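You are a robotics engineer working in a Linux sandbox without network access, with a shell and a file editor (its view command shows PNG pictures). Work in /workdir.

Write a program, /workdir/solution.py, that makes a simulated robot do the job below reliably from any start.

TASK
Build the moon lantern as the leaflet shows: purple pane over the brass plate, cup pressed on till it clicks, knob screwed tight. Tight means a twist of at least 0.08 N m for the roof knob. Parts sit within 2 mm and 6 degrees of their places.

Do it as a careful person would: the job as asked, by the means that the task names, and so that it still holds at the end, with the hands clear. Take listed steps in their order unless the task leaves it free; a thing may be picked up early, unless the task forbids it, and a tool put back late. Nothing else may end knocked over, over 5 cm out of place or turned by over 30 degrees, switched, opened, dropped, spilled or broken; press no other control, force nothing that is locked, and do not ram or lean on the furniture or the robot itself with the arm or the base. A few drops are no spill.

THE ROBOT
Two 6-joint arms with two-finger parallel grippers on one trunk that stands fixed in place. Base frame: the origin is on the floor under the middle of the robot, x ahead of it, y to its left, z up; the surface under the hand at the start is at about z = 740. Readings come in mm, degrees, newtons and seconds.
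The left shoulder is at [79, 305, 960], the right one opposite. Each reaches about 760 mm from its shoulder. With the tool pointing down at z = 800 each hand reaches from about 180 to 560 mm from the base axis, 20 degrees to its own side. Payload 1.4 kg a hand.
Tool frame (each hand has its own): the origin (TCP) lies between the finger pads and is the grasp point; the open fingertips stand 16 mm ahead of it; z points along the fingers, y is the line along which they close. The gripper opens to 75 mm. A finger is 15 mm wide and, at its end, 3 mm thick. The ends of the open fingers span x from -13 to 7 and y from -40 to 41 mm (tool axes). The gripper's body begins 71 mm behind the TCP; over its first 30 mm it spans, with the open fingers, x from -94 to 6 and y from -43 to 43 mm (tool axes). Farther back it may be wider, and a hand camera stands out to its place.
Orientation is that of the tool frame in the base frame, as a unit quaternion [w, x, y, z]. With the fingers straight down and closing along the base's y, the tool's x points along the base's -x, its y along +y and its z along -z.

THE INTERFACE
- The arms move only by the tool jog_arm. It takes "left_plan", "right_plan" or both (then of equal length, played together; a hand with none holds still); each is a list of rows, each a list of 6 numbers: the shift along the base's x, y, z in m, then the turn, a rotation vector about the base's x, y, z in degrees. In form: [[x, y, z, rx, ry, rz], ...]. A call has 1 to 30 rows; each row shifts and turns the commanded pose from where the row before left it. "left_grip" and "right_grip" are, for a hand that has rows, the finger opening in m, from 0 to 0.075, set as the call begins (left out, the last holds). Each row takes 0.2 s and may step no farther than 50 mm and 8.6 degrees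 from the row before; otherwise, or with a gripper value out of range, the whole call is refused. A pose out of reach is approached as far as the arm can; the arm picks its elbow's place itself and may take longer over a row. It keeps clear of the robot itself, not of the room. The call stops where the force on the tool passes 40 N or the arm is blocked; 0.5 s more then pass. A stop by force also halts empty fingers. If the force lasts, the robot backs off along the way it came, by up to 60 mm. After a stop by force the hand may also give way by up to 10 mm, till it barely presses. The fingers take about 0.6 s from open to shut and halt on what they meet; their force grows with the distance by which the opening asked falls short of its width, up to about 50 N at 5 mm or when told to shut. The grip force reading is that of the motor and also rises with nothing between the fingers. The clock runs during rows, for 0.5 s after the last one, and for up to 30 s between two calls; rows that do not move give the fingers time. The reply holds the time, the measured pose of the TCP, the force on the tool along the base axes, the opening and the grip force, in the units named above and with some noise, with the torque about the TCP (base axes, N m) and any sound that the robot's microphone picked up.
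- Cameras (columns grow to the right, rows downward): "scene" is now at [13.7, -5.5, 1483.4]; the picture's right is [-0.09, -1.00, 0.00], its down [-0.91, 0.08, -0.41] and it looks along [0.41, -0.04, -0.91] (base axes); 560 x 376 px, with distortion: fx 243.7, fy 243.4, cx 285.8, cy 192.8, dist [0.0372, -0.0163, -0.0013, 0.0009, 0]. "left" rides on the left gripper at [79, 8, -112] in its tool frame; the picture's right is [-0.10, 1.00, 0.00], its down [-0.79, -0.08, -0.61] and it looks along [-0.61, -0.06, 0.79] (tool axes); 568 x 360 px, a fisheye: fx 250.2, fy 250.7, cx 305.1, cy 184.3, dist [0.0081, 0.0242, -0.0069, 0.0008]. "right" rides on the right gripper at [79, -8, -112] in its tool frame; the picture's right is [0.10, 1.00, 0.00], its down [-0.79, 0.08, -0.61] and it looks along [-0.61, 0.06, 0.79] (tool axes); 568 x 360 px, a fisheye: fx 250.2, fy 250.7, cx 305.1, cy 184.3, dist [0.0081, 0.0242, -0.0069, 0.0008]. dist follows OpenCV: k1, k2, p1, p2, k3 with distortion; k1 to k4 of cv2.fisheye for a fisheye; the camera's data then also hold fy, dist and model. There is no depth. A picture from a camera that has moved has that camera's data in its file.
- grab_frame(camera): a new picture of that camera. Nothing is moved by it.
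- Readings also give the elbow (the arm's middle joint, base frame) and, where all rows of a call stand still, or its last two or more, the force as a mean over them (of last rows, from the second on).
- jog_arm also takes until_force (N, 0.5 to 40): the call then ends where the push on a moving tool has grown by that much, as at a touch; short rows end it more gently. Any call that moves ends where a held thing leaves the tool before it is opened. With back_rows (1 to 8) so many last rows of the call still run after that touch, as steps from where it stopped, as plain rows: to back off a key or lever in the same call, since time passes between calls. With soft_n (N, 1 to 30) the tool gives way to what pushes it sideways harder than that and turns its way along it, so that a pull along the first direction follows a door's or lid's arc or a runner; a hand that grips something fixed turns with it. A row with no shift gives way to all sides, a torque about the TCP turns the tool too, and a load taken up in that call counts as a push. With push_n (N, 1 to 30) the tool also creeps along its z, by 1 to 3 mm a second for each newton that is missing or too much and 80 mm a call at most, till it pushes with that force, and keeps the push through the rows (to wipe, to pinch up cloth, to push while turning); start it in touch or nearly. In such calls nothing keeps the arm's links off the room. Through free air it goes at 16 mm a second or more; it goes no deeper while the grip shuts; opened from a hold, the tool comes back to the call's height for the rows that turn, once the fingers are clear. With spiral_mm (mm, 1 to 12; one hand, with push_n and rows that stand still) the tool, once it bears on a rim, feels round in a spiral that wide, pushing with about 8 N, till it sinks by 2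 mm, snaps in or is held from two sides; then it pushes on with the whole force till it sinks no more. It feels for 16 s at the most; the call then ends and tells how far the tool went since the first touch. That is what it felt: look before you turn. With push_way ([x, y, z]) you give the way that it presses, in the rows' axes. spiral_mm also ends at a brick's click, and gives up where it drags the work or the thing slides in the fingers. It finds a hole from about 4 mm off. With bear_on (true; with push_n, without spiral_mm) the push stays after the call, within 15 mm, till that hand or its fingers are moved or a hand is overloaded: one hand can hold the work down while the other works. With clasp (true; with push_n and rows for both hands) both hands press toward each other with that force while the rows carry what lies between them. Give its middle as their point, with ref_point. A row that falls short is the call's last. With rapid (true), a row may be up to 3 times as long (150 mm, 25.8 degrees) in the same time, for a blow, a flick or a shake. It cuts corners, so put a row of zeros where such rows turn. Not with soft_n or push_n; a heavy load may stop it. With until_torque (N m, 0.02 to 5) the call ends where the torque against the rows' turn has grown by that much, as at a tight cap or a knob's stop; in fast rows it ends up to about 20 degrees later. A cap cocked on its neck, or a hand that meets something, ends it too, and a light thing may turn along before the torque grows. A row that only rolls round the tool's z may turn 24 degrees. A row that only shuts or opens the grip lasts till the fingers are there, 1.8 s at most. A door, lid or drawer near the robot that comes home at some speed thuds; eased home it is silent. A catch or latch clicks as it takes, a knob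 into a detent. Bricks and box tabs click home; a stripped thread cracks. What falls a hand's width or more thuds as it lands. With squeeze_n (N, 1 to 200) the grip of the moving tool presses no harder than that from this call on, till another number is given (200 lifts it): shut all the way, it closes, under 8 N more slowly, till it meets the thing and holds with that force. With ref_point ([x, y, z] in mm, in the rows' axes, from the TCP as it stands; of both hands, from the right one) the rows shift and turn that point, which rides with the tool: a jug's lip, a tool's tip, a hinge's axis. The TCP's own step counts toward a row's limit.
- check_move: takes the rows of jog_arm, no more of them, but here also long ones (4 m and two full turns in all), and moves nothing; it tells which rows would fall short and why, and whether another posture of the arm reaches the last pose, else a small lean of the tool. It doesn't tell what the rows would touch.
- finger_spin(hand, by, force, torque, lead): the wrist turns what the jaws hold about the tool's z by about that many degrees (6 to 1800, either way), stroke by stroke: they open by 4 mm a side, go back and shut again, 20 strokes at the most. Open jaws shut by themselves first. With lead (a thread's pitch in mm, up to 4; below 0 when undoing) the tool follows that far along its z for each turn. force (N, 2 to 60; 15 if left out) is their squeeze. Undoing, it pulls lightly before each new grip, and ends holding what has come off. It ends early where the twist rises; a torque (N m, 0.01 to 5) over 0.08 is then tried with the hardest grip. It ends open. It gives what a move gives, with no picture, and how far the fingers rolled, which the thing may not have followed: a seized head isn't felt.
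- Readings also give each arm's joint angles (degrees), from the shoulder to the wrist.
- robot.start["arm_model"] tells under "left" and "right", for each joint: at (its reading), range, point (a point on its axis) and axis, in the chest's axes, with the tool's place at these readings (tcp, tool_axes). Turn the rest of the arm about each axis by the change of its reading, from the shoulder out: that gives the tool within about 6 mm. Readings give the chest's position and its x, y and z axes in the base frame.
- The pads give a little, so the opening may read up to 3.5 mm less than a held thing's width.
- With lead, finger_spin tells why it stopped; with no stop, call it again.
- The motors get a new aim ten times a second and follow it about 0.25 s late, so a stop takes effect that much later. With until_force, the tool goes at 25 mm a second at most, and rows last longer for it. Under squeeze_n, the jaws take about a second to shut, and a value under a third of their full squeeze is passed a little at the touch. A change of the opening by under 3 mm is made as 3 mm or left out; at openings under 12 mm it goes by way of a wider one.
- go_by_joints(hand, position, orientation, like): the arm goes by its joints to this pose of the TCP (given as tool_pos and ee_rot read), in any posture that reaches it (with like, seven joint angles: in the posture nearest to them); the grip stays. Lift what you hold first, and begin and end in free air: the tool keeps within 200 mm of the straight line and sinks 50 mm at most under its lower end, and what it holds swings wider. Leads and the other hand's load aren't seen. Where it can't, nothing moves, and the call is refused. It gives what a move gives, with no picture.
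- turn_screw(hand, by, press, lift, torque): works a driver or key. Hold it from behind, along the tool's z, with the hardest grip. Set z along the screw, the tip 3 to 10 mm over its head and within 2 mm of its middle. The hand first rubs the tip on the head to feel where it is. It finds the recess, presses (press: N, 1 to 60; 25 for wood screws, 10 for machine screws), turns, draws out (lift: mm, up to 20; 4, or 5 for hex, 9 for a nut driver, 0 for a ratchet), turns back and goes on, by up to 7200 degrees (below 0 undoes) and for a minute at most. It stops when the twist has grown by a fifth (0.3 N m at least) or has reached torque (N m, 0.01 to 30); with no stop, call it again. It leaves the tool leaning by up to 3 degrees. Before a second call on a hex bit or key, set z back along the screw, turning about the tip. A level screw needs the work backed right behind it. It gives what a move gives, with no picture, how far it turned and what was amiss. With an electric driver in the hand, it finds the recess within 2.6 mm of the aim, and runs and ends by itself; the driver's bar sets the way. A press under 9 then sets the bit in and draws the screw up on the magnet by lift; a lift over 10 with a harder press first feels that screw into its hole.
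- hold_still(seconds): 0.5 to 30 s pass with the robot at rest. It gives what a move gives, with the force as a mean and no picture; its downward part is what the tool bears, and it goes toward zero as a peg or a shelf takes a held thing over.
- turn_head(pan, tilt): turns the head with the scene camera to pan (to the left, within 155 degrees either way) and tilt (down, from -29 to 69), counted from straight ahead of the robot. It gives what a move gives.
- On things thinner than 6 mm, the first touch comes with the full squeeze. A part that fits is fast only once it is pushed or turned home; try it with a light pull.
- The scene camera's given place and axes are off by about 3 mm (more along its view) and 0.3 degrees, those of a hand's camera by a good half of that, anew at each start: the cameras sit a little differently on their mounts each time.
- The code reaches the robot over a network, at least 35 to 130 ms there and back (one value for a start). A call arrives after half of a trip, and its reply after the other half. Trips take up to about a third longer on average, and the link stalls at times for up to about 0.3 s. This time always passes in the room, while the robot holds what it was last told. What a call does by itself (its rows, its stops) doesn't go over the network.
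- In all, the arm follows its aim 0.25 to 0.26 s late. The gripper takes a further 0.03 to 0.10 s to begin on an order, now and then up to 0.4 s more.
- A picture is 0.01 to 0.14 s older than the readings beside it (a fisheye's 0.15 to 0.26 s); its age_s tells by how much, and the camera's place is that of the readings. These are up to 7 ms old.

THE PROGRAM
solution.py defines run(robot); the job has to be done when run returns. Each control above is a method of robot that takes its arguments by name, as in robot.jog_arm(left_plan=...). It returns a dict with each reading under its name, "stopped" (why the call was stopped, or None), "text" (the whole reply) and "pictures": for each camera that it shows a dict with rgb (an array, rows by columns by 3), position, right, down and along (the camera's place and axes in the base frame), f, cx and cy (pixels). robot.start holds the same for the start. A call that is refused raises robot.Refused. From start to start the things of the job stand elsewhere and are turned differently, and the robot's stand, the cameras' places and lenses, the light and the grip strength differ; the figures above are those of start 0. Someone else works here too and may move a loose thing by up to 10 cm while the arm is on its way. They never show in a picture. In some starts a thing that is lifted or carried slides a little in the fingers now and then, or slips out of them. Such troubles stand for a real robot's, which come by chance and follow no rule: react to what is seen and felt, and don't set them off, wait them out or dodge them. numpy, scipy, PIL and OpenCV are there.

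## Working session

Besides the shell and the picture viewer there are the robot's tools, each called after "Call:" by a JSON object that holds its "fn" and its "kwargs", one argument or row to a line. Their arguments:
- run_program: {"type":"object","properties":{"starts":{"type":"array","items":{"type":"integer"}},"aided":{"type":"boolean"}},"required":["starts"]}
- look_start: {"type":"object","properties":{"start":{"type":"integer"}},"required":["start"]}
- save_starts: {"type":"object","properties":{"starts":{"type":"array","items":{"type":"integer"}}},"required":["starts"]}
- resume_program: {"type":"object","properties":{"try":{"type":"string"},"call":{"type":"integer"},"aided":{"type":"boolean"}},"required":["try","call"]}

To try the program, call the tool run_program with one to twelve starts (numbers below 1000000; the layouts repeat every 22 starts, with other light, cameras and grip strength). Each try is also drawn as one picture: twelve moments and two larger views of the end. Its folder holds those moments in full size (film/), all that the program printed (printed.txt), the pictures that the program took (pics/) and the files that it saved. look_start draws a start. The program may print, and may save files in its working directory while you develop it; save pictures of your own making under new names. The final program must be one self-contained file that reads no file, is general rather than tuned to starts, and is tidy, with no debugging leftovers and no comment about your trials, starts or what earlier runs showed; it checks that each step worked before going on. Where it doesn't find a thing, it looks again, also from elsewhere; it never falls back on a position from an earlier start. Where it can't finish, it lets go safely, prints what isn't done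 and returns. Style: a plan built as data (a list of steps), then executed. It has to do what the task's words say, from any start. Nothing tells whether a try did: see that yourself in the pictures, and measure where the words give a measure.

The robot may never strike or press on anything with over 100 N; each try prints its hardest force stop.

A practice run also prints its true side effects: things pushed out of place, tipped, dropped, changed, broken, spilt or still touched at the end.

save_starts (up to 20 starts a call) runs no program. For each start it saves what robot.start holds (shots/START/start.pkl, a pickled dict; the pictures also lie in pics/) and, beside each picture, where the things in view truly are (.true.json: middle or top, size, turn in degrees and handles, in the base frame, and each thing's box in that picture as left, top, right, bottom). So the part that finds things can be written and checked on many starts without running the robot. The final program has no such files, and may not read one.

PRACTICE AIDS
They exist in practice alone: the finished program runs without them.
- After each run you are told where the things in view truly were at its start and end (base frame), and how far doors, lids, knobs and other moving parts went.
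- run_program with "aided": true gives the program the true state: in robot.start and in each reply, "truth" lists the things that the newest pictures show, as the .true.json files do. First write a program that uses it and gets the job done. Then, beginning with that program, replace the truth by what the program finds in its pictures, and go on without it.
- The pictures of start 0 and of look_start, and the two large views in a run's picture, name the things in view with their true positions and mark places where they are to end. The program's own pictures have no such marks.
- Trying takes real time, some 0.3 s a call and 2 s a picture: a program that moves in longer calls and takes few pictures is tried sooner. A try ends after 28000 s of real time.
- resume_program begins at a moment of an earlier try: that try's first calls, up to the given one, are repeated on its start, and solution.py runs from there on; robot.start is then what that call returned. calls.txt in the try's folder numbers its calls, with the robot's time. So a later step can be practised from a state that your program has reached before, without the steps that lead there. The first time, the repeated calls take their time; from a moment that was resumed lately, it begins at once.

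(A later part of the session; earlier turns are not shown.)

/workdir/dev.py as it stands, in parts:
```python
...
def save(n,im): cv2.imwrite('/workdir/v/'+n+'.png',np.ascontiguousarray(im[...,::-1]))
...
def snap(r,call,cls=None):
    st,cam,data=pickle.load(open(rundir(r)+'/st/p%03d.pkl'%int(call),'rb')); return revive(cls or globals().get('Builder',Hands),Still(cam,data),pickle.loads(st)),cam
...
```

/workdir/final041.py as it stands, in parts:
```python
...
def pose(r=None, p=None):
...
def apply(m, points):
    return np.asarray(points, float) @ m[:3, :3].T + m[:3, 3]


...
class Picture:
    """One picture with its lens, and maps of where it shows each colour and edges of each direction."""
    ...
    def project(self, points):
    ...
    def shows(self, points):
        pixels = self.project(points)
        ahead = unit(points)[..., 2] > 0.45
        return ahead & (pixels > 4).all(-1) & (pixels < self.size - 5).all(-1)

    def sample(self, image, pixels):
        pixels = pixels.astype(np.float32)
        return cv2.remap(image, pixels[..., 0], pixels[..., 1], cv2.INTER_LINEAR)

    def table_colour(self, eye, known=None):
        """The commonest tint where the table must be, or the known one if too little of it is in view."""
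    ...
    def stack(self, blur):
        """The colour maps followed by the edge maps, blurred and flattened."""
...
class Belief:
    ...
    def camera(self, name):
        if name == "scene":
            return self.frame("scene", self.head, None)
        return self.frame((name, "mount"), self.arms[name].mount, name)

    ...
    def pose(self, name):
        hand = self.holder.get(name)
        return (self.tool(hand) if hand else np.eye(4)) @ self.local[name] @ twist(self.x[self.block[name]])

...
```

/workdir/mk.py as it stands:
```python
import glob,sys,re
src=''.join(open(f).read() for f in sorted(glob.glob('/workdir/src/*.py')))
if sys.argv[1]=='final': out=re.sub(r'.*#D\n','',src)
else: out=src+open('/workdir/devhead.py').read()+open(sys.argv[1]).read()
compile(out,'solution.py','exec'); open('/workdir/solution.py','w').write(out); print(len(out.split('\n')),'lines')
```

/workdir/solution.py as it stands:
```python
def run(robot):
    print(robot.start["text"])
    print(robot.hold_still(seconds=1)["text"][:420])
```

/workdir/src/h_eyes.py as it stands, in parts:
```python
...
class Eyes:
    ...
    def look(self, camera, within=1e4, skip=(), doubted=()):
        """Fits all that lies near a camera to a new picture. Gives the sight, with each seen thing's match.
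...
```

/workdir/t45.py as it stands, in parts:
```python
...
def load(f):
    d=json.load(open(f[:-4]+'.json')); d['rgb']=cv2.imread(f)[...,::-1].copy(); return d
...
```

```bash
cd /workdir && cat > t61.py <<'E'
from dev import *
ims=[]
for d in sorted(glob.glob('runs/039_*'))[:12]:
    best=None
    for f in sorted(glob.glob(d+'/st/p*.pkl'))[1:60]:
        h,cam=snap(d[5:],f[-7:-4]); b=h.belief
        if 'leaflet' not in b.local: continue
        p=Picture(cam,h.robot.r['pictures'][cam]); 
        if cam=='scene': b.head=p.told
        u,v=np.meshgrid(np.linspace(215,-215,390),np.linspace(280,-5,290)); P=apply(inv(b.camera(cam)[0])@b.pose('leaflet'),np.dstack([-67+134*v/272,u,v]))
        sc=p.shows(P).mean()**3/norm(P[145,195])*(1 if cam=='scene' else .01)
        if best is None or sc>best[0]: best=(sc,p.sample(p.rgb,p.project(P)))
        if cam=='scene': break
    if best is None:
        h,cam=snap(d[5:],4); S=h.eyes.look('scene'); continue
    ims.append(best[1])
if not ims or 1:
    ims=[]
    for d in sorted(glob.glob('runs/039_*'))[:12]:
        b=snap(d[5:],sorted(glob.glob(d+'/st/p*.pkl'))[6][-7:-4])[0].belief; h,cam=snap(d[5:],4); p=Picture(cam,h.robot.r['pictures'][cam]); b.head=p.told
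        u,v=np.meshgrid(np.linspace(215,-215,390),np.linspace(280,-5,290)); P=apply(inv(b.camera('scene')[0])@b.pose('leaflet'),np.dstack([-67+134*v/272,u,v]))
        q=p.project(P).astype(np.float32); ims.append(cv2.remap(p.rgb,q[...,0],q[...,1],cv2.INTER_CUBIC))
save('a',np.vstack([np.hstack(ims[i:i+4]) for i in range(0,12,4)]))
E
python t61.py
```

```text
(no output)
```

View /workdir/v/a.png

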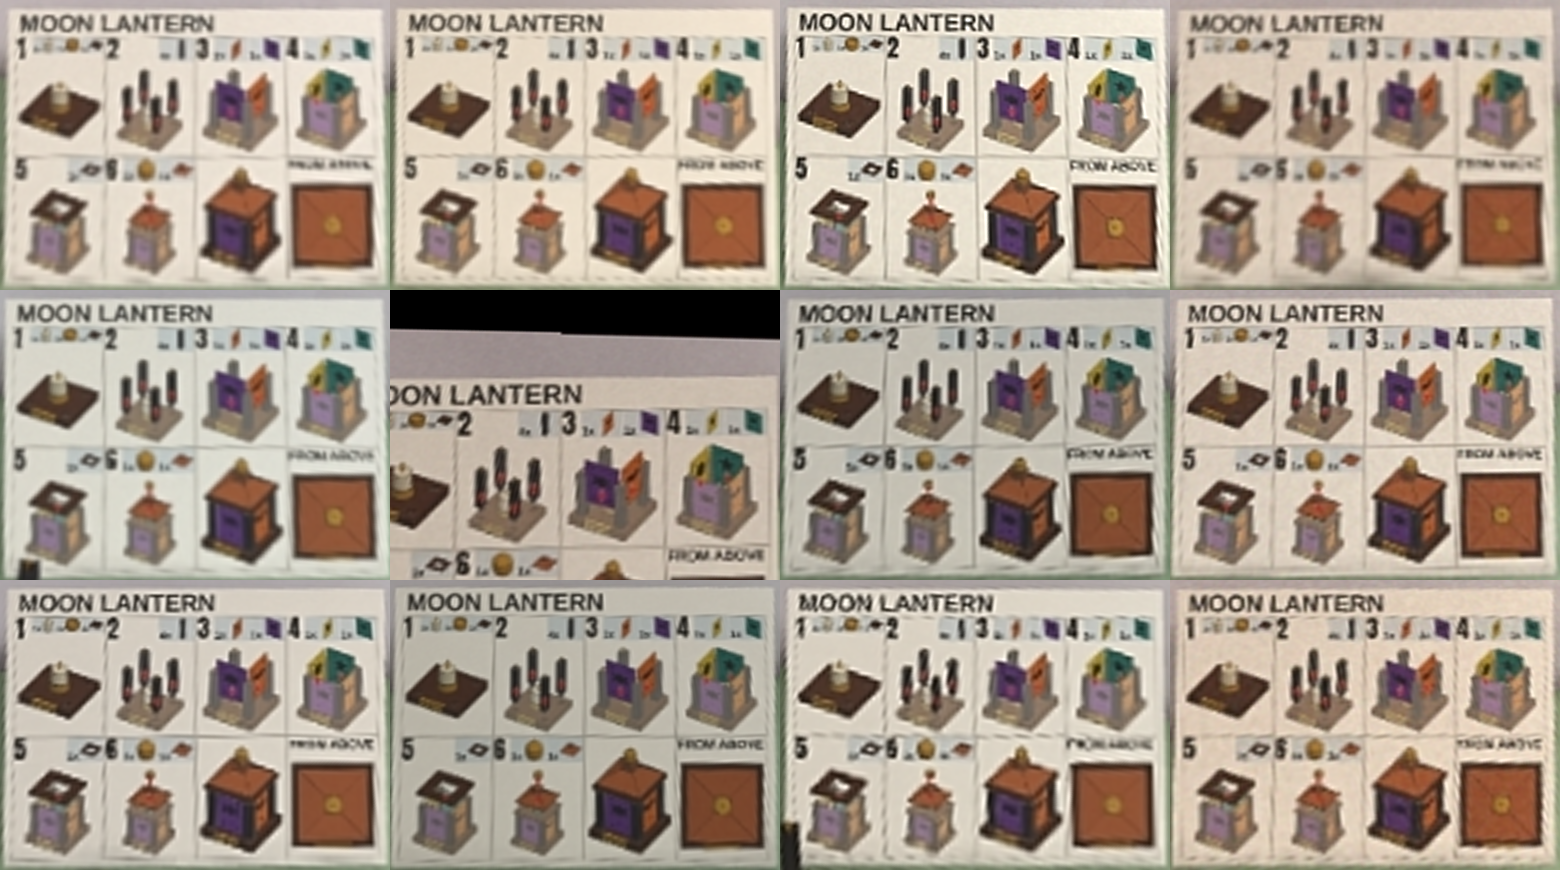

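```bash
cd /workdir && python mk.py final && cp solution.py final045.py
```

```text
2458 lines
```

Call:
{"fn": "run_program", "kwargs": {
  "starts": [142,143,144,145,146,147,148,149,150,151,152,153]
}}

```text
start 142: the program ran to its end; ended at 1254 s after 505 calls; force stops 0; side effects: none; picture: runs/045_start142/film.png
truly, at the start (base frame, mm): lantern base middle [349.0, -140.0, 754.0], turned -164.0 degrees; battery candle middle [493.0, 359.0, 771.0], turned 178.0 degrees; grooved post middle [527.0, 246.0, 809.0], turned -112.0 degrees; grooved post middle [505.0, 191.0, 809.0], turned -22.0 degrees; grooved post middle [483.0, 135.0, 809.0], turned -112.0 degrees; grooved post middle [460.0, 79.0, 809.0], turned -22.0 degrees; lantern pane middle [461.0, -454.0, 797.0], turned -108.0 degrees; lantern pane middle [355.0, -419.0, 797.0], turned -108.0 degrees; lantern pane middle [515.0, -471.0, 797.0], turned -108.0 degrees; lantern pane middle [408.0, -436.0, 797.0], turned -108.0 degrees; lantern crown middle [323.0, 77.0, 746.0], turned -95.0 degrees; lantern roof middle [543.0, -221.0, 773.0], turned -13.0 degrees; candle cup middle [323.0, -306.0, 750.0], turned 56.0 degrees; roof knob middle [317.0, 284.0, 754.0], turned -6.0 degrees; pane holder middle [437.0, -446.0, 752.0], turned -108.0 degrees; post holder middle [494.0, 163.0, 750.0], turned -112.0 degrees
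truly, at the end (base frame, mm): lantern base middle [347.0, -142.0, 754.0], turned -173.0 degrees; grooved post middle [386.0, -92.0, 811.0], turned -173.0 degrees; grooved post middle [297.0, -103.0, 811.0], turned -83.0 degrees; grooved post middle [307.0, -192.0, 811.0], turned 7.0 degrees; lantern pane middle [342.0, -97.0, 811.0], turned 6.0 degrees; lantern pane middle [302.0, -147.0, 811.0], turned 96.0 degrees; lantern crown middle [347.0, -142.0, 868.0], turned -84.0 degrees; lantern roof middle [347.0, -142.0, 899.0], turned 5.0 degrees; roof knob middle [347.0, -142.0, 940.0], turned 111.0 degrees; pane holder middle [437.0, -446.0, 752.0], turned -108.0 degrees
The lantern is built.

start 143: the program ran to its end; ended at 1416 s after 576 calls; force stops 0; side effects: none; picture: runs/045_start143/film.png
truly, at the start (base frame, mm): lantern base middle [527.0, 26.0, 754.0], turned 82.0 degrees; battery candle middle [336.0, 395.0, 771.0], turned 88.0 degrees; grooved post middle [545.0, 380.0, 809.0], turned -73.0 degrees; grooved post middle [562.0, 322.0, 809.0], turned 17.0 degrees; grooved post middle [580.0, 265.0, 809.0], turned -73.0 degrees; grooved post middle [597.0, 207.0, 809.0], turned 17.0 degrees; lantern pane middle [464.0, -358.0, 797.0], turned -108.0 degrees; lantern pane middle [358.0, -323.0, 797.0], turned -108.0 degrees; lantern pane middle [518.0, -376.0, 797.0], turned -108.0 degrees; lantern pane middle [411.0, -341.0, 797.0], turned -108.0 degrees; lantern crown middle [403.0, 268.0, 746.0], turned -30.0 degrees; lantern roof middle [549.0, -140.0, 773.0], turned 69.0 degrees; candle cup middle [342.0, -69.0, 750.0], turned -17.0 degrees; roof knob middle [466.0, 441.0, 754.0], turned -14.0 degrees;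 pane holder middle [440.0, -350.0, 752.0], turned -108.0 degrees; post holder middle [571.0, 293.0, 750.0], turned -73.0 degrees
truly, at the end (base frame, mm): lantern base middle [372.0, -30.0, 754.0], turned 75.0 degrees; grooved post middle [341.0, 25.0, 811.0], turned -105.0 degrees; grooved post middle [404.0, -86.0, 811.0], turned 75.0 degrees; grooved post middle [428.0, 1.0, 811.0], turned 165.0 degrees; grooved post middle [317.0, -62.0, 811.0], turned -15.0 degrees; lantern pane middle [384.0, 13.0, 811.0], turned 164.0 degrees; lantern pane middle [329.0, -18.0, 811.0], turned -106.0 degrees; lantern pane middle [360.0, -74.0, 811.0], turned 165.0 degrees; lantern crown middle [372.0, -30.0, 868.0], turned -106.0 degrees; lantern roof middle [372.0, -30.0, 899.0], turned 74.0 degrees; roof knob middle [372.0, -30.0, 940.0], turned 133.0 degrees; pane holder middle [440.0, -350.0, 752.0], turned -108.0 degrees
The lantern is built.

start 144: the program ran to its end; ended at 1780 s after 722 calls; force stops 0; side effects: none; picture: runs/045_start144/film.png
truly, at the start (base frame, mm): lantern base middle [450.0, -210.0, 754.0], turned 77.0 degrees; battery candle middle [679.0, 119.0, 771.0], turned 127.0 degrees; grooved post middle [558.0, 305.0, 809.0], turned -90.0 degrees; grooved post middle [558.0, 245.0, 809.0], turned 0.0 degrees; grooved post middle [558.0, 185.0, 809.0], turned -90.0 degrees; grooved post middle [558.0, 125.0, 809.0], turned 0.0 degrees; lantern pane middle [526.0, -376.0, 797.0], turned -88.0 degrees; lantern pane middle [414.0, -380.0, 797.0], turned -88.0 degrees; lantern pane middle [582.0, -374.0, 797.0], turned -88.0 degrees; lantern pane middle [470.0, -378.0, 797.0], turned -88.0 degrees; lantern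 crown middle [465.0, -26.0, 746.0], turned -120.0 degrees; lantern roof middle [638.0, -219.0, 773.0], turned 136.0 degrees; candle cup middle [370.0, 215.0, 750.0], turned -128.0 degrees; roof knob middle [474.0, 330.0, 754.0], turned 41.0 degrees; pane holder middle [500.0, -377.0, 752.0], turned -88.0 degrees; post holder middle [558.0, 215.0, 750.0], turned -90.0 degrees
truly, at the end (base frame, mm): lantern base middle [428.0, -28.0, 754.0], turned 65.0 degrees; grooved post middle [406.0, 32.0, 811.0], turned -115.0 degrees; grooved post middle [368.0, -50.0, 811.0], turned -25.0 degrees; grooved post middle [487.0, -6.0, 811.0], turned 155.0 degrees; grooved post middle [449.0, -88.0, 811.0], turned 66.0 degrees; lantern pane middle [447.0, 13.0, 811.0], turned -25.0 degrees; lantern pane middle [387.0, -9.0, 811.0], turned 65.0 degrees; lantern crown middle [428.0, -28.0, 868.0], turned -115.0 degrees; lantern roof middle [428.0, -28.0, 899.0], turned 154.0 degrees; roof knob middle [428.0, -28.0, 940.0], turned 124.0 degrees
Trying to bring the base within reach: the right arm stopped in row 7 (right hand): the held thing left the tool; the commanded pose is now the measured one.
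Trying to bring the base within reach: the right arm stopped in row 7 (right hand): the held thing left the tool; the commanded pose is now the measured one.
The lantern is built.

start 145: the program ran to its end; ended at 1420 s after 580 calls; force stops 0; side effects: none; picture: runs/045_start145/film.png
truly, at the start (base frame, mm): lantern base middle [487.0, -3.0, 754.0], turned -92.0 degrees; battery candle middle [319.0, 488.0, 771.0], turned 59.0 degrees; grooved post middle [436.0, 315.0, 809.0], turned -93.0 degrees; grooved post middle [432.0, 255.0, 809.0], turned -3.0 degrees; grooved post middle [428.0, 195.0, 809.0], turned -93.0 degrees; grooved post middle [425.0, 135.0, 809.0], turned -3.0 degrees; lantern pane middle [514.0, -392.0, 797.0], turned -111.0 degrees; lantern pane middle [409.0, -353.0, 797.0], turned -111.0 degrees; lantern pane middle [567.0, -412.0, 797.0], turned -111.0 degrees; lantern pane middle [462.0, -373.0, 797.0], turned -111.0 degrees; lantern crown middle [310.0, 65.0, 746.0], turned -178.0 degrees; lantern roof middle [452.0, -184.0, 773.0], turned 63.0 degrees; candle cup middle [578.0, 113.0, 750.0], turned 50.0 degrees; roof knob middle [404.0, 441.0, 754.0], turned -37.0 degrees; pane holder middle [490.0, -383.0, 752.0], turned -111.0 degrees; post holder middle [430.0, 225.0, 750.0], turned -93.0 degrees
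truly, at the end (base frame, mm): lantern base middle [308.0, -55.0, 754.0], turned -118.0 degrees; grooved post middle [289.0, 6.0, 811.0], turned -118.0 degrees; grooved post middle [369.0, -36.0, 811.0], turned 152.0 degrees; grooved post middle [247.0, -73.0, 811.0], turned -28.0 degrees; lantern pane middle [268.0, -33.0, 811.0], turned -119.0 degrees; lantern pane middle [329.0, -15.0, 811.0], turned 151.0 degrees; lantern crown middle [308.0, -55.0, 868.0], turned 151.0 degrees; lantern roof middle [308.0, -55.0, 899.0], turned 61.0 degrees; roof knob middle [308.0, -55.0, 940.0], turned 92.0 degrees
The lantern is built.

start 146: the program ran to its end; ended at 19 s after 20 calls; force stops 0; side effects: none; picture: runs/045_start146/film.png
truly, at the start (base frame, mm): lantern base middle [356.0, 50.0, 754.0], turned 91.0 degrees; battery candle middle [654.0, 278.0, 771.0], turned 174.0 degrees; grooved post middle [479.0, 351.0, 809.0], turned -97.0 degrees; grooved post middle [471.0, 291.0, 809.0], turned -7.0 degrees; grooved post middle [463.0, 232.0, 809.0], turned -97.0 degrees; grooved post middle [456.0, 172.0, 809.0], turned -7.0 degrees; lantern pane middle [499.0, -276.0, 797.0], turned -92.0 degrees; lantern pane middle [387.0, -273.0, 797.0], turned -92.0 degrees; lantern pane middle [555.0, -278.0, 797.0], turned -92.0 degrees; lantern pane middle [443.0, -275.0, 797.0], turned -92.0 degrees; lantern crown middle [341.0, 288.0, 746.0], turned -86.0 degrees; lantern roof middle [472.0, -127.0, 773.0], turned -94.0 degrees; candle cup middle [490.0, 72.0, 750.0], turned -111.0 degrees; roof knob middle [474.0, 513.0, 754.0], turned 123.0 degrees; pane holder middle [473.0, -275.0, 752.0], turned -92.0 degrees; post holder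 middle [467.0, 262.0, 750.0], turned -97.0 degrees
truly, at the end (base frame, mm): lantern base middle [356.0, 50.0, 754.0], turned 91.0 degrees; battery candle middle [654.0, 278.0, 771.0], turned 174.0 degrees; grooved post middle [479.0, 351.0, 809.0], turned -97.0 degrees; grooved post middle [471.0, 291.0, 809.0], turned -7.0 degrees; grooved post middle [463.0, 232.0, 809.0], turned -97.0 degrees; grooved post middle [456.0, 172.0, 809.0], turned -7.0 degrees; lantern pane middle [499.0, -276.0, 797.0], turned -92.0 degrees; lantern pane middle [387.0, -273.0, 797.0], turned -92.0 degrees; lantern pane middle [555.0, -278.0, 797.0], turned -92.0 degrees; lantern pane middle [443.0, -275.0, 797.0], turned -92.0 degrees; lantern crown middle [341.0, 288.0, 746.0], turned -86.0 degrees; lantern roof middle [472.0, -127.0, 773.0], turned -94.0 degrees; candle cup middle [490.0, 72.0, 750.0], turned -111.0 degrees; roof knob middle [474.0, 513.0, 754.0], turned 123.0 degrees
Trying to look over the table: attempt to get argmax of an empty sequence.
Trying to look over the table: attempt to get argmax of an empty sequence.
Trying to look over the table: attempt to get argmax of an empty sequence.
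Trying to look over the table: attempt to get argmax of an empty sequence.
Trying to look over the table: attempt to get argmax of an empty sequence.
Not done: look over the table; find the pane rack; find the post rack; find the roof; find the base; find the crown; find the cup; find the candle; find the knob; press the cup on; bring the base within reach; set the candle in; raise post 1 of 4; raise post 2 of 4; raise post 3 of 4; raise post 4 of 4; slide the purple pane in; slide the orange pane in; slide the yellow pane in; slide the teal pane in; put the crown on; put the roof on; put the knob on; screw the knob tight.

start 147: the program ran to its end; ended at 1325 s after 547 calls; force stops 0; side effects: none; picture: runs/045_start147/film.png
truly, at the start (base frame, mm): lantern base middle [480.0, -35.0, 754.0], turned -21.0 degrees; battery candle middle [307.0, 335.0, 771.0], turned 60.0 degrees; grooved post middle [464.0, 281.0, 809.0], turned -92.0 degrees; grooved post middle [462.0, 221.0, 809.0], turned -2.0 degrees; grooved post middle [459.0, 161.0, 809.0], turned -92.0 degrees; grooved post middle [457.0, 101.0, 809.0], turned -2.0 degrees; lantern pane middle [468.0, -399.0, 797.0], turned -80.0 degrees; lantern pane middle [357.0, -419.0, 797.0], turned -80.0 degrees; lantern pane middle [523.0, -389.0, 797.0], turned -80.0 degrees; lantern pane middle [412.0, -409.0, 797.0], turned -80.0 degrees; lantern crown middle [342.0, 181.0, 746.0], turned 93.0 degrees; lantern roof middle [522.0, -223.0, 773.0], turned -139.0 degrees; candle cup middle [336.0, -196.0, 750.0], turned 99.0 degrees; roof knob middle [325.0, 13.0, 754.0], turned 19.0 degrees; pane holder middle [442.0, -404.0, 752.0], turned -80.0 degrees; post holder middle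 [461.0, 191.0, 750.0], turned -92.0 degrees
truly, at the end (base frame, mm): lantern base middle [324.0, -133.0, 754.0], turned -22.0 degrees; grooved post middle [383.0, -109.0, 811.0], turned 158.0 degrees; grooved post middle [265.0, -158.0, 811.0], turned -22.0 degrees; grooved post middle [299.0, -75.0, 811.0], turned -112.0 degrees; lantern pane middle [341.0, -92.0, 811.0], turned -23.0 degrees; lantern pane middle [283.0, -116.0, 811.0], turned 67.0 degrees; lantern crown middle [324.0, -133.0, 868.0], turned -23.0 degrees; lantern roof middle [324.0, -133.0, 899.0], turned 157.0 degrees; roof knob middle [324.0, -133.0, 940.0], turned 111.0 degrees; pane holder middle [442.0, -404.0, 752.0], turned -80.0 degrees
The lantern is built.

start 148: the program ran to its end; ended at 1028 s after 454 calls; force stops 0; side effects: none; picture: runs/045_start148/film.png
truly, at the start (base frame, mm): lantern base middle [551.0, -71.0, 754.0], turned -56.0 degrees; battery candle middle [322.0, 241.0, 771.0], turned -77.0 degrees; grooved post middle [571.0, 254.0, 809.0], turned -78.0 degrees; grooved post middle [583.0, 195.0, 809.0], turned 12.0 degrees; grooved post middle [596.0, 136.0, 809.0], turned -78.0 degrees; grooved post middle [608.0, 77.0, 809.0], turned 12.0 degrees; lantern pane middle [477.0, -412.0, 797.0], turned -115.0 degrees; lantern pane middle [376.0, -364.0, 797.0], turned -115.0 degrees; lantern pane middle [528.0, -436.0, 797.0], turned -115.0 degrees; lantern pane middle [427.0, -388.0, 797.0], turned -115.0 degrees; lantern crown middle [447.0, 163.0, 746.0], turned -94.0 degrees; lantern roof middle [494.0, -234.0, 773.0], turned -2.0 degrees; candle cup middle [388.0, -145.0, 750.0], turned -40.0 degrees; roof knob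 middle [538.0, 349.0, 754.0], turned -33.0 degrees; pane holder middle [454.0, -401.0, 752.0], turned -115.0 degrees; post holder middle [590.0, 165.0, 750.0], turned -78.0 degrees
truly, at the end (base frame, mm): lantern base middle [371.0, -76.0, 754.0], turned -109.0 degrees; battery candle middle [374.0, -61.0, 800.0], turned -82.0 degrees; grooved post middle [343.0, -19.0, 811.0], turned -109.0 degrees; grooved post middle [313.0, -104.0, 811.0], turned -19.0 degrees; grooved post middle [429.0, -46.0, 811.0], turned 161.0 degrees; grooved post middle [413.0, -98.0, 803.0], turned 67.0 degrees; lantern pane middle [477.0, -412.0, 797.0], turned -115.0 degrees; lantern pane middle [376.0, -364.0, 797.0], turned -115.0 degrees; lantern pane middle [528.0, -436.0, 797.0], turned -115.0 degrees; lantern pane middle [427.0, -388.0, 797.0], turned -115.0 degrees; lantern crown middle [447.0, 163.0, 746.0], turned -94.0 degrees; lantern roof middle [494.0, -234.0, 773.0], turned -2.0 degrees; candle cup middle [371.0, -76.0, 772.0], turned -99.0 degrees; roof knob middle [538.0, 349.0, 754.0], turned -33.0 degrees; pane holder middle [454.0, -401.0, 752.0], turned -115.0 degrees
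Trying to raise post 4 of 4: the post 4 does not go in.
Trying to raise post 4 of 4: the post 4 has not stayed in its place.
Trying to raise post 4 of 4: the post 4 is lost.
Trying to raise post 4 of 4: the post 4 is lost.
Trying to raise post 4 of 4: the post 4 is lost.
Not done: raise post 4 of 4; slide the purple pane in; slide the orange pane in; slide the yellow pane in; slide the teal pane in; put the crown on; put the roof on; put the knob on; screw the knob tight; take the hands away.

start 149: the program ran to its end; ended at 1821 s after 715 calls; force stops 0; side effects: none; picture: runs/045_start149/film.png
truly, at the start (base frame, mm): lantern base middle [490.0, 0.0, 754.0], turned -90.0 degrees; battery candle middle [499.0, 400.0, 771.0], turned -122.0 degrees; grooved post middle [526.0, 299.0, 809.0], turned -90.0 degrees; grooved post middle [526.0, 239.0, 809.0], turned 0.0 degrees; grooved post middle [526.0, 179.0, 809.0], turned -90.0 degrees; grooved post middle [526.0, 119.0, 809.0], turned 0.0 degrees; lantern pane middle [500.0, -311.0, 797.0], turned -90.0 degrees; lantern pane middle [388.0, -310.0, 797.0], turned -90.0 degrees; lantern pane middle [556.0, -311.0, 797.0], turned -90.0 degrees; lantern pane middle [444.0, -311.0, 797.0], turned -90.0 degrees; lantern crown middle [385.0, 195.0, 746.0], turned 30.0 degrees; lantern roof middle [471.0, -164.0, 773.0], turned -139.0 degrees; candle cup middle [356.0, 26.0, 750.0], turned 75.0 degrees; roof knob middle [616.0, 144.0, 754.0], turned -12.0 degrees; pane holder middle [474.0, -311.0, 752.0], turned -90.0 degrees; post holder middle [526.0, 209.0, 750.0], turned -90.0 degrees
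truly, at the end (base frame, mm): lantern base middle [372.0, -4.0, 754.0], turned -106.0 degrees; grooved post middle [342.0, 52.0, 811.0], turned -106.0 degrees; grooved post middle [316.0, -34.0, 811.0], turned -16.0 degrees; grooved post middle [428.0, 26.0, 811.0], turned 164.0 degrees; lantern pane middle [329.0, 9.0, 811.0], turned 73.0 degrees; lantern pane middle [385.0, 39.0, 811.0], turned -17.0 degrees; lantern crown middle [372.0, -4.0, 868.0], turned -17.0 degrees; lantern roof middle [372.0, -4.0, 899.0], turned 163.0 degrees; roof knob middle [372.0, -4.0, 940.0], turned -116.0 degrees
Trying to put the knob on: the knob is not where it was.
Trying to put the knob on: the knob is not where it was.
The lantern is built.

start 150: the program ran to its end; ended at 1466 s after 582 calls; force stops 0; side effects: none; picture: runs/045_start150/film.png
truly, at the start (base frame, mm): lantern base middle [583.0, 1.0, 754.0], turned 5.0 degrees; battery candle middle [404.0, 475.0, 771.0], turned 32.0 degrees; grooved post middle [408.0, 294.0, 809.0], turned -107.0 degrees; grooved post middle [390.0, 236.0, 809.0], turned -17.0 degrees; grooved post middle [373.0, 179.0, 809.0], turned -107.0 degrees; grooved post middle [356.0, 121.0, 809.0], turned -17.0 degrees; lantern pane middle [499.0, -345.0, 797.0], turned -67.0 degrees; lantern pane middle [395.0, -388.0, 797.0], turned -67.0 degrees; lantern pane middle [550.0, -323.0, 797.0], turned -67.0 degrees; lantern pane middle [447.0, -366.0, 797.0], turned -67.0 degrees; lantern crown middle [586.0, 213.0, 746.0], turned 72.0 degrees; lantern roof middle [498.0, -159.0, 773.0], turned -89.0 degrees; candle cup middle [391.0, 2.0, 750.0], turned 102.0 degrees; roof knob middle [527.0, 383.0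, 754.0], turned -8.0 degrees; post holder middle [382.0, 207.0, 750.0], turned -107.0 degrees; pane holder middle [475.0, -355.0, 752.0], turned -67.0 degrees
truly, at the end (base frame, mm): lantern base middle [378.0, -5.0, 754.0], turned -26.0 degrees; grooved post middle [399.0, -66.0, 811.0], turned 64.0 degrees; grooved post middle [318.0, -26.0, 811.0], turned -26.0 degrees; grooved post middle [438.0, 15.0, 811.0], turned 154.0 degrees; grooved post middle [358.0, 55.0, 811.0], turned -116.0 degrees; lantern pane middle [398.0, 35.0, 811.0], turned -27.0 degrees; lantern pane middle [338.0, 15.0, 811.0], turned 63.0 degrees; lantern crown middle [378.0, -5.0, 868.0], turned -27.0 degrees; lantern roof middle [378.0, -5.0, 899.0], turned -117.0 degrees; roof knob middle [378.0, -5.0, 940.0], turned 122.0 degrees
The lantern is built.

start 151: the program ran to its end; ended at 1535 s after 611 calls; force stops 0; side effects: none; picture: runs/045_start151/film.png
truly, at the start (base frame, mm): lantern base middle [440.0, 50.0, 754.0], turned -90.0 degrees; battery candle middle [315.0, 355.0, 771.0], turned 112.0 degrees; grooved post middle [454.0, 380.0, 809.0], turned -88.0 degrees; grooved post middle [456.0, 320.0, 809.0], turned 2.0 degrees; grooved post middle [458.0, 260.0, 809.0], turned -88.0 degrees; grooved post middle [459.0, 200.0, 809.0], turned 2.0 degrees; lantern pane middle [447.0, -284.0, 797.0], turned -86.0 degrees; lantern pane middle [335.0, -292.0, 797.0], turned -86.0 degrees; lantern pane middle [503.0, -280.0, 797.0], turned -86.0 degrees; lantern pane middle [391.0, -288.0, 797.0], turned -86.0 degrees; lantern crown middle [346.0, 217.0, 746.0], turned 86.0 degrees; lantern roof middle [552.0, -102.0, 773.0], turned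 -180.0 degrees; candle cup middle [558.0, 329.0, 750.0], turned 8.0 degrees; roof knob middle [422.0, 484.0, 754.0], turned -58.0 degrees; post holder middle [457.0, 290.0, 750.0], turned -88.0 degrees; pane holder middle [421.0, -286.0, 752.0], turned -86.0 degrees
truly, at the end (base frame, mm): lantern base middle [329.0, -63.0, 754.0], turned -103.0 degrees; grooved post middle [296.0, -9.0, 811.0], turned -103.0 degrees; grooved post middle [383.0, -30.0, 811.0], turned 167.0 degrees; grooved post middle [274.0, -96.0, 811.0], turned -13.0 degrees; lantern pane middle [285.0, -52.0, 811.0], turned 76.0 degrees; lantern pane middle [339.0, -20.0, 811.0], turned -14.0 degrees; lantern crown middle [329.0, -63.0, 868.0], turned -14.0 degrees; lantern roof middle [329.0, -63.0, 899.0], turned 165.0 degrees; roof knob middle [329.0, -63.0, 940.0], turned 107.0 degrees
The lantern is built.

start 152: the program ran to its end; ended at 1551 s after 608 calls; force stops 0; side effects: none; picture: runs/045_start152/film.png
truly, at the start (base frame, mm): lantern base middle [363.0, -17.0, 754.0], turned -79.0 degrees; battery candle middle [414.0, 400.0, 771.0], turned -57.0 degrees; grooved post middle [392.0, 311.0, 809.0], turned -92.0 degrees; grooved post middle [390.0, 251.0, 809.0], turned -2.0 degrees; grooved post middle [388.0, 191.0, 809.0], turned -92.0 degrees; grooved post middle [386.0, 131.0, 809.0], turned -2.0 degrees; lantern pane middle [447.0, -378.0, 797.0], turned -92.0 degrees; lantern pane middle [335.0, -373.0, 797.0], turned -92.0 degrees; lantern pane middle [503.0, -380.0, 797.0], turned -92.0 degrees; lantern pane middle [391.0, -376.0, 797.0], turned -92.0 degrees; lantern crown middle [268.0, 357.0, 746.0], turned 175.0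 degrees; lantern roof middle [425.0, -204.0, 773.0], turned 137.0 degrees; candle cup middle [534.0, -72.0, 750.0], turned -100.0 degrees; roof knob middle [500.0, 11.0, 754.0], turned -64.0 degrees; pane holder middle [421.0, -377.0, 752.0], turned -92.0 degrees; post holder middle [389.0, 221.0, 750.0], turned -92.0 degrees
truly, at the end (base frame, mm): lantern base middle [297.0, -37.0, 754.0], turned -99.0 degrees; grooved post middle [334.0, -89.0, 811.0], turned 81.0 degrees; grooved post middle [260.0, 15.0, 811.0], turned -99.0 degrees; grooved post middle [349.0, 0.0, 811.0], turned 171.0 degrees; grooved post middle [245.0, -74.0, 811.0], turned -9.0 degrees; lantern pane middle [253.0, -29.0, 811.0], turned 80.0 degrees; lantern pane middle [289.0, -81.0, 811.0], turned -10.0 degrees; lantern pane middle [341.0, -44.0, 811.0], turned 80.0 degrees; lantern pane middle [305.0, 7.0, 811.0], turned -10.0 degrees; lantern crown middle [297.0, -37.0, 868.0], turned -10.0 degrees; lantern roof middle [297.0, -37.0, 899.0], turned 79.0 degrees; roof knob middle [297.0, -37.0, 940.0], turned 65.0 degrees; pane holder middle [421.0, -377.0, 752.0], turned -92.0 degrees
Trying to put the roof on: the roof is not where it was.
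The lantern is built.

start 153: the program ran to its end; ended at 1387 s after 582 calls; force stops 0; side effects: none; picture: runs/045_start153/film.png
truly, at the start (base frame, mm): lantern base middle [528.0, -73.0, 754.0], turned -9.0 degrees; battery candle middle [372.0, 195.0, 771.0], turned 55.0 degrees; grooved post middle [536.0, 298.0, 809.0], turned -113.0 degrees; grooved post middle [512.0, 242.0, 809.0], turned -23.0 degrees; grooved post middle [489.0, 187.0, 809.0], turned -113.0 degrees; grooved post middle [465.0, 132.0, 809.0], turned -23.0 degrees; lantern pane middle [440.0, -385.0, 797.0], turned -70.0 degrees; lantern pane middle [334.0, -423.0, 797.0], turned -70.0 degrees; lantern pane middle [492.0, -366.0, 797.0], turned -70.0 degrees; lantern pane middle [387.0, -404.0, 797.0], turned -70.0 degrees; lantern crown middle [338.0, 72.0, 746.0], turned 96.0 degrees; lantern roof middle [372.0, -194.0, 773.0], turned -172.0 degrees; candle cup middle [241.0, -74.0, 750.0], turned -163.0 degrees; roof knob middle [430.0, 393.0, 754.0], turned -100.0 degrees; pane holder middle [415.0, -394.0, 752.0], turned -70.0 degrees; post holder middle [501.0, 215.0, 750.0], turned -113.0 degrees
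truly, at the end (base frame, mm): lantern base middle [329.0, -13.0, 754.0], turned -8.0 degrees; grooved post middle [291.0, 38.0, 811.0], turned -97.0 degrees; grooved post middle [380.0, 26.0, 811.0], turned 172.0 degrees; grooved post middle [278.0, -51.0, 811.0], turned -8.0 degrees; lantern pane middle [335.0, 32.0, 811.0], turned -8.0 degrees; lantern pane middle [285.0, -7.0, 811.0], turned 82.0 degrees; lantern crown middle [329.0, -13.0, 868.0], turned 82.0 degrees; lantern roof middle [329.0, -13.0, 899.0], turned 171.0 degrees; roof knob middle [329.0, -13.0, 940.0], turned 112.0 degrees; pane holder middle [415.0, -394.0, 752.0], turned -70.0 degrees
The lantern is built.
```

```bash
cd /workdir; ls runs/045_start146/pics | tr '\n' ' '; cat > t62.py <<'E'
from dev import *
from PIL import Image
def pic(f):
    j=json.load(open(f+'.json')); j['rgb']=np.array(Image.open(f+'.png').convert('RGB')); return j
if __name__=='__main__':
    d='runs/045_start146/pics/'; fs=['000_scene',sorted(glob.glob(d+'*_scene.png'))[1].split('/')[-1][:-4],'000_left','000_right']; ims=[]
    for f in fs:
        p=Picture(f[4:],pic(d+f)); 
        x, y = np.meshgrid(np.arange(340, 700, 6.0), np.arange(-450, 550, 6.0)); pts=apply(inv(p.told),np.stack([x,y,0*x+TABLE],-1)); v=p.sample(p.rgb,p.project(pts))[p.shows(pts)]/255
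        print(f,len(v),np.median(v,0),p.table_colour(p.told)); ims.append(p.rgb[:360,:560])
    save('a',np.vstack([np.hstack(ims[:2]),np.hstack(ims[2:])]))
E
python t62.py
```

```text
000_left.json 000_left.png 000_right.json 000_right.png 000_scene.json 000_scene.png 005_scene.json 005_scene.png 007_scene.json 007_scene.png 009_scene.json 009_scene.png 011_scene.json 011_scene.png 013_scene.json 013_scene.png 015_scene.json 015_scene.png 017_scene.json 017_scene.png 019_scene.json 019_scene.png 021_scene.json 021_scene.png 000_scene 10020 [0.59 0.51 0.35] [0.55 0.69 0.56]
005_scene 10020 [0.61 0.52 0.35] [0.55 0.69 0.56]
000_left 9990 [0.51 0.51 0.39] [0.55 0.61 0.47]
000_right 8324 [0.49 0.5  0.37] [0.51 0.56 0.43]
```

View /workdir/v/a.png

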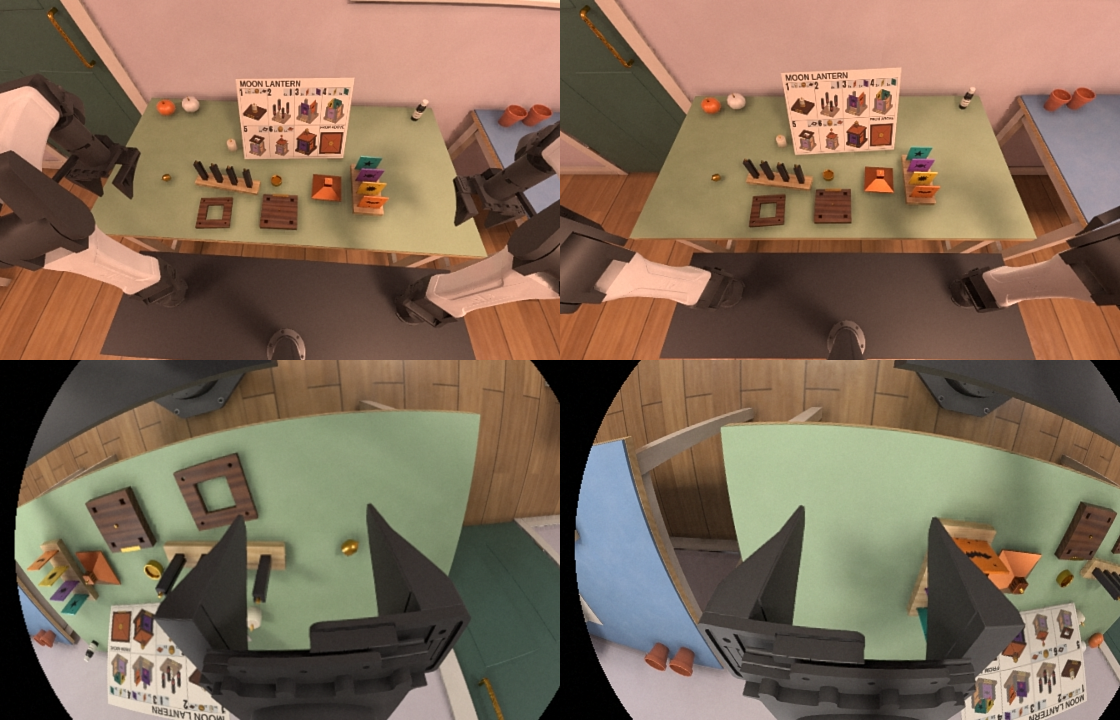

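View /workdir/runs/045_start148/film.png

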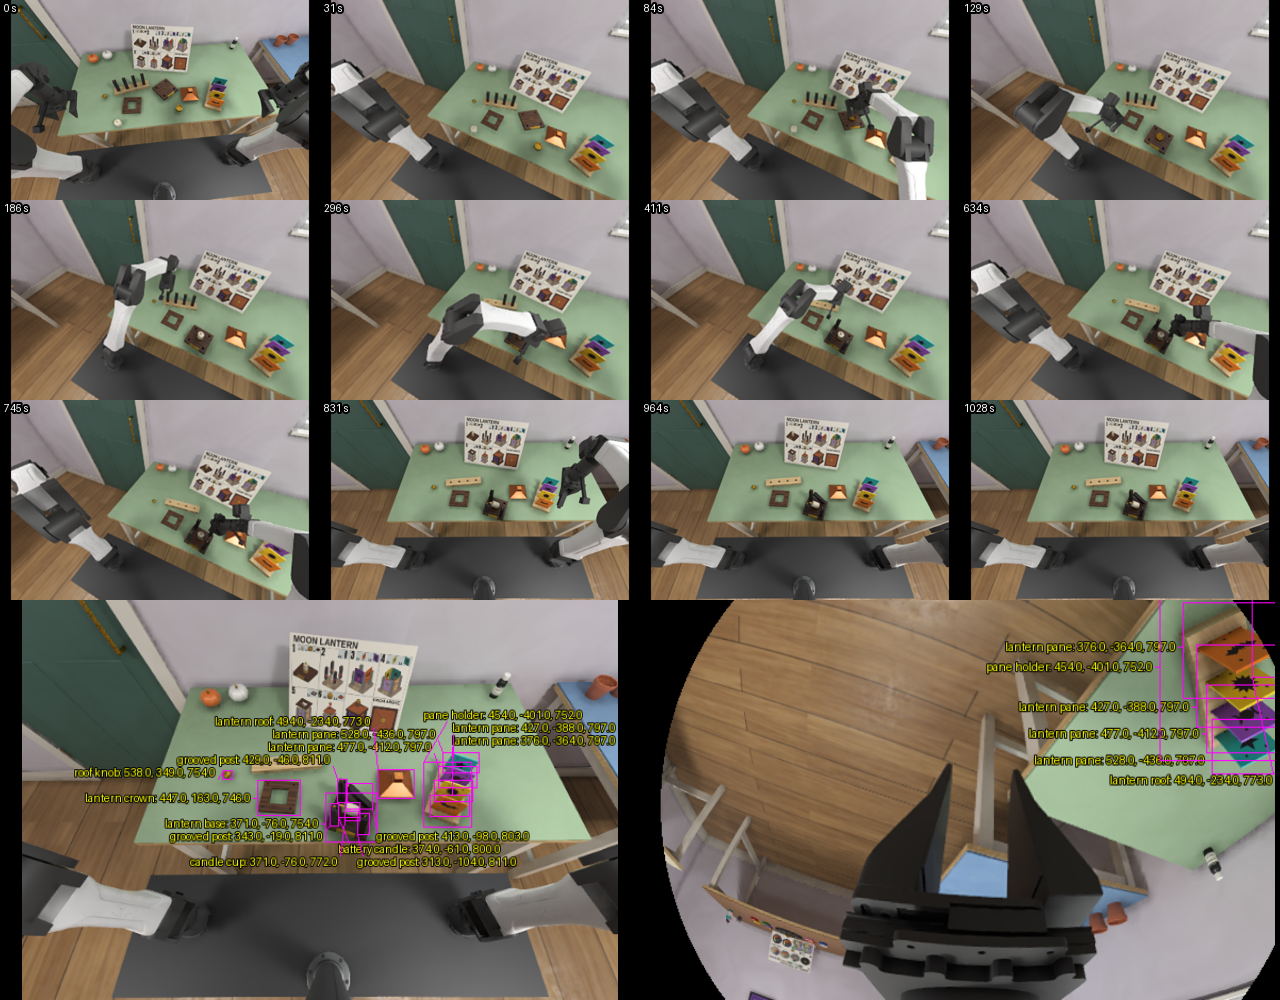

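```bash
cd /workdir && ls runs/045_start148/pics/*.png | sed 's/.*\///; s/.png//; s/_right/R/; s/_left/L/; s/_scene/S/' | awk '$0+0>215' | tr '\n' ' '; cat > raw.py <<'E'
# raw.py run scale name[:box].. raw pictures of a run
import sys,glob,cv2,numpy as np
sc=float(sys.argv[2]); ims=[]
for a in sys.argv[3:]:
    c,_,box=a.partition(':'); im=cv2.imread(glob.glob('runs/%s*/pics/%03d_*.png'%(sys.argv[1],int(c)))[0]); x0,y0,x1,y1=map(int,box.split(',') if box else (0,0,560,360))
    im=cv2.resize((255*(im[y0:y1,x0:x1]/255.)**.65).astype(np.uint8),None,fx=sc,fy=sc,interpolation=cv2.INTER_CUBIC); cv2.putText(im,c,(3,15),0,.6,(0,255,0),2); ims.append(im)
H,W=max(i.shape[0] for i in ims),max(i.shape[1] for i in ims); ims=[np.pad(i,((0,H-i.shape[0]),(0,W-i.shape[1]),(0,0))) for i in ims]
n=max(1,min(len(ims),1700//W))
while len(ims)%n: ims.append(ims[0]*0)
cv2.imwrite('v/a.png',np.vstack([np.hstack(ims[i:i+n]) for i in range(0,len(ims),n)]))
E
```

```text
217L 219L 224L 235L 237L 239L 241L 245L 252L 254L 259R 261R 263R 269R 272R 275R 278R 284R 293R 301R 309R 311R 319R 326R 333R 338R 346R 352R 359R 362R 371R 373R 380R 385R 393R 401R 410R 413R 424S 426S 428R 430R 437R 440R 449R 455R 457R 464R 468R 476R 478R 480R 484S 486L 488L 492S 494L 496L 500S 502L 504L 
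```

Call:
{"fn": "save_starts", "kwargs": {
  "starts": [146,200,201,202,203,204,205,206,207,208,209,210,211,212,213,214,215,216,217,218]
}}

```text
shots/146: start.pkl, pics/000_scene.true.json, pics/000_right.true.json, pics/000_left.true.json
shots/200: start.pkl, pics/000_scene.true.json, pics/000_right.true.json, pics/000_left.true.json
shots/201: start.pkl, pics/000_scene.true.json, pics/000_right.true.json, pics/000_left.true.json
shots/202: start.pkl, pics/000_scene.true.json, pics/000_right.true.json, pics/000_left.true.json
shots/203: start.pkl, pics/000_scene.true.json, pics/000_right.true.json, pics/000_left.true.json
shots/204: start.pkl, pics/000_scene.true.json, pics/000_right.true.json, pics/000_left.true.json
shots/205: start.pkl, pics/000_scene.true.json, pics/000_right.true.json, pics/000_left.true.json
shots/206: start.pkl, pics/000_scene.true.json, pics/000_right.true.json, pics/000_left.true.json
shots/207: start.pkl, pics/000_scene.true.json, pics/000_right.true.json, pics/000_left.true.json
shots/208: start.pkl, pics/000_scene.true.json, pics/000_right.true.json, pics/000_left.true.json
shots/209: start.pkl, pics/000_scene.true.json, pics/000_right.true.json, pics/000_left.true.json
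shots/210: start.pkl, pics/000_scene.true.json, pics/000_right.true.json, pics/000_left.true.json
shots/211: start.pkl, pics/000_scene.true.json, pics/000_right.true.json, pics/000_left.true.json
shots/212: start.pkl, pics/000_scene.true.json, pics/000_right.true.json, pics/000_left.true.json
shots/213: start.pkl, pics/000_scene.true.json, pics/000_right.true.json, pics/000_left.true.json
shots/214: start.pkl, pics/000_scene.true.json, pics/000_right.true.json, pics/000_left.true.json
shots/215: start.pkl, pics/000_scene.true.json, pics/000_right.true.json, pics/000_left.true.json
shots/216: start.pkl, pics/000_scene.true.json, pics/000_right.true.json, pics/000_left.true.json
shots/217: start.pkl, pics/000_scene.true.json, pics/000_right.true.json, pics/000_left.true.json
shots/218: start.pkl, pics/000_scene.true.json, pics/000_right.true.json, pics/000_left.true.json
```

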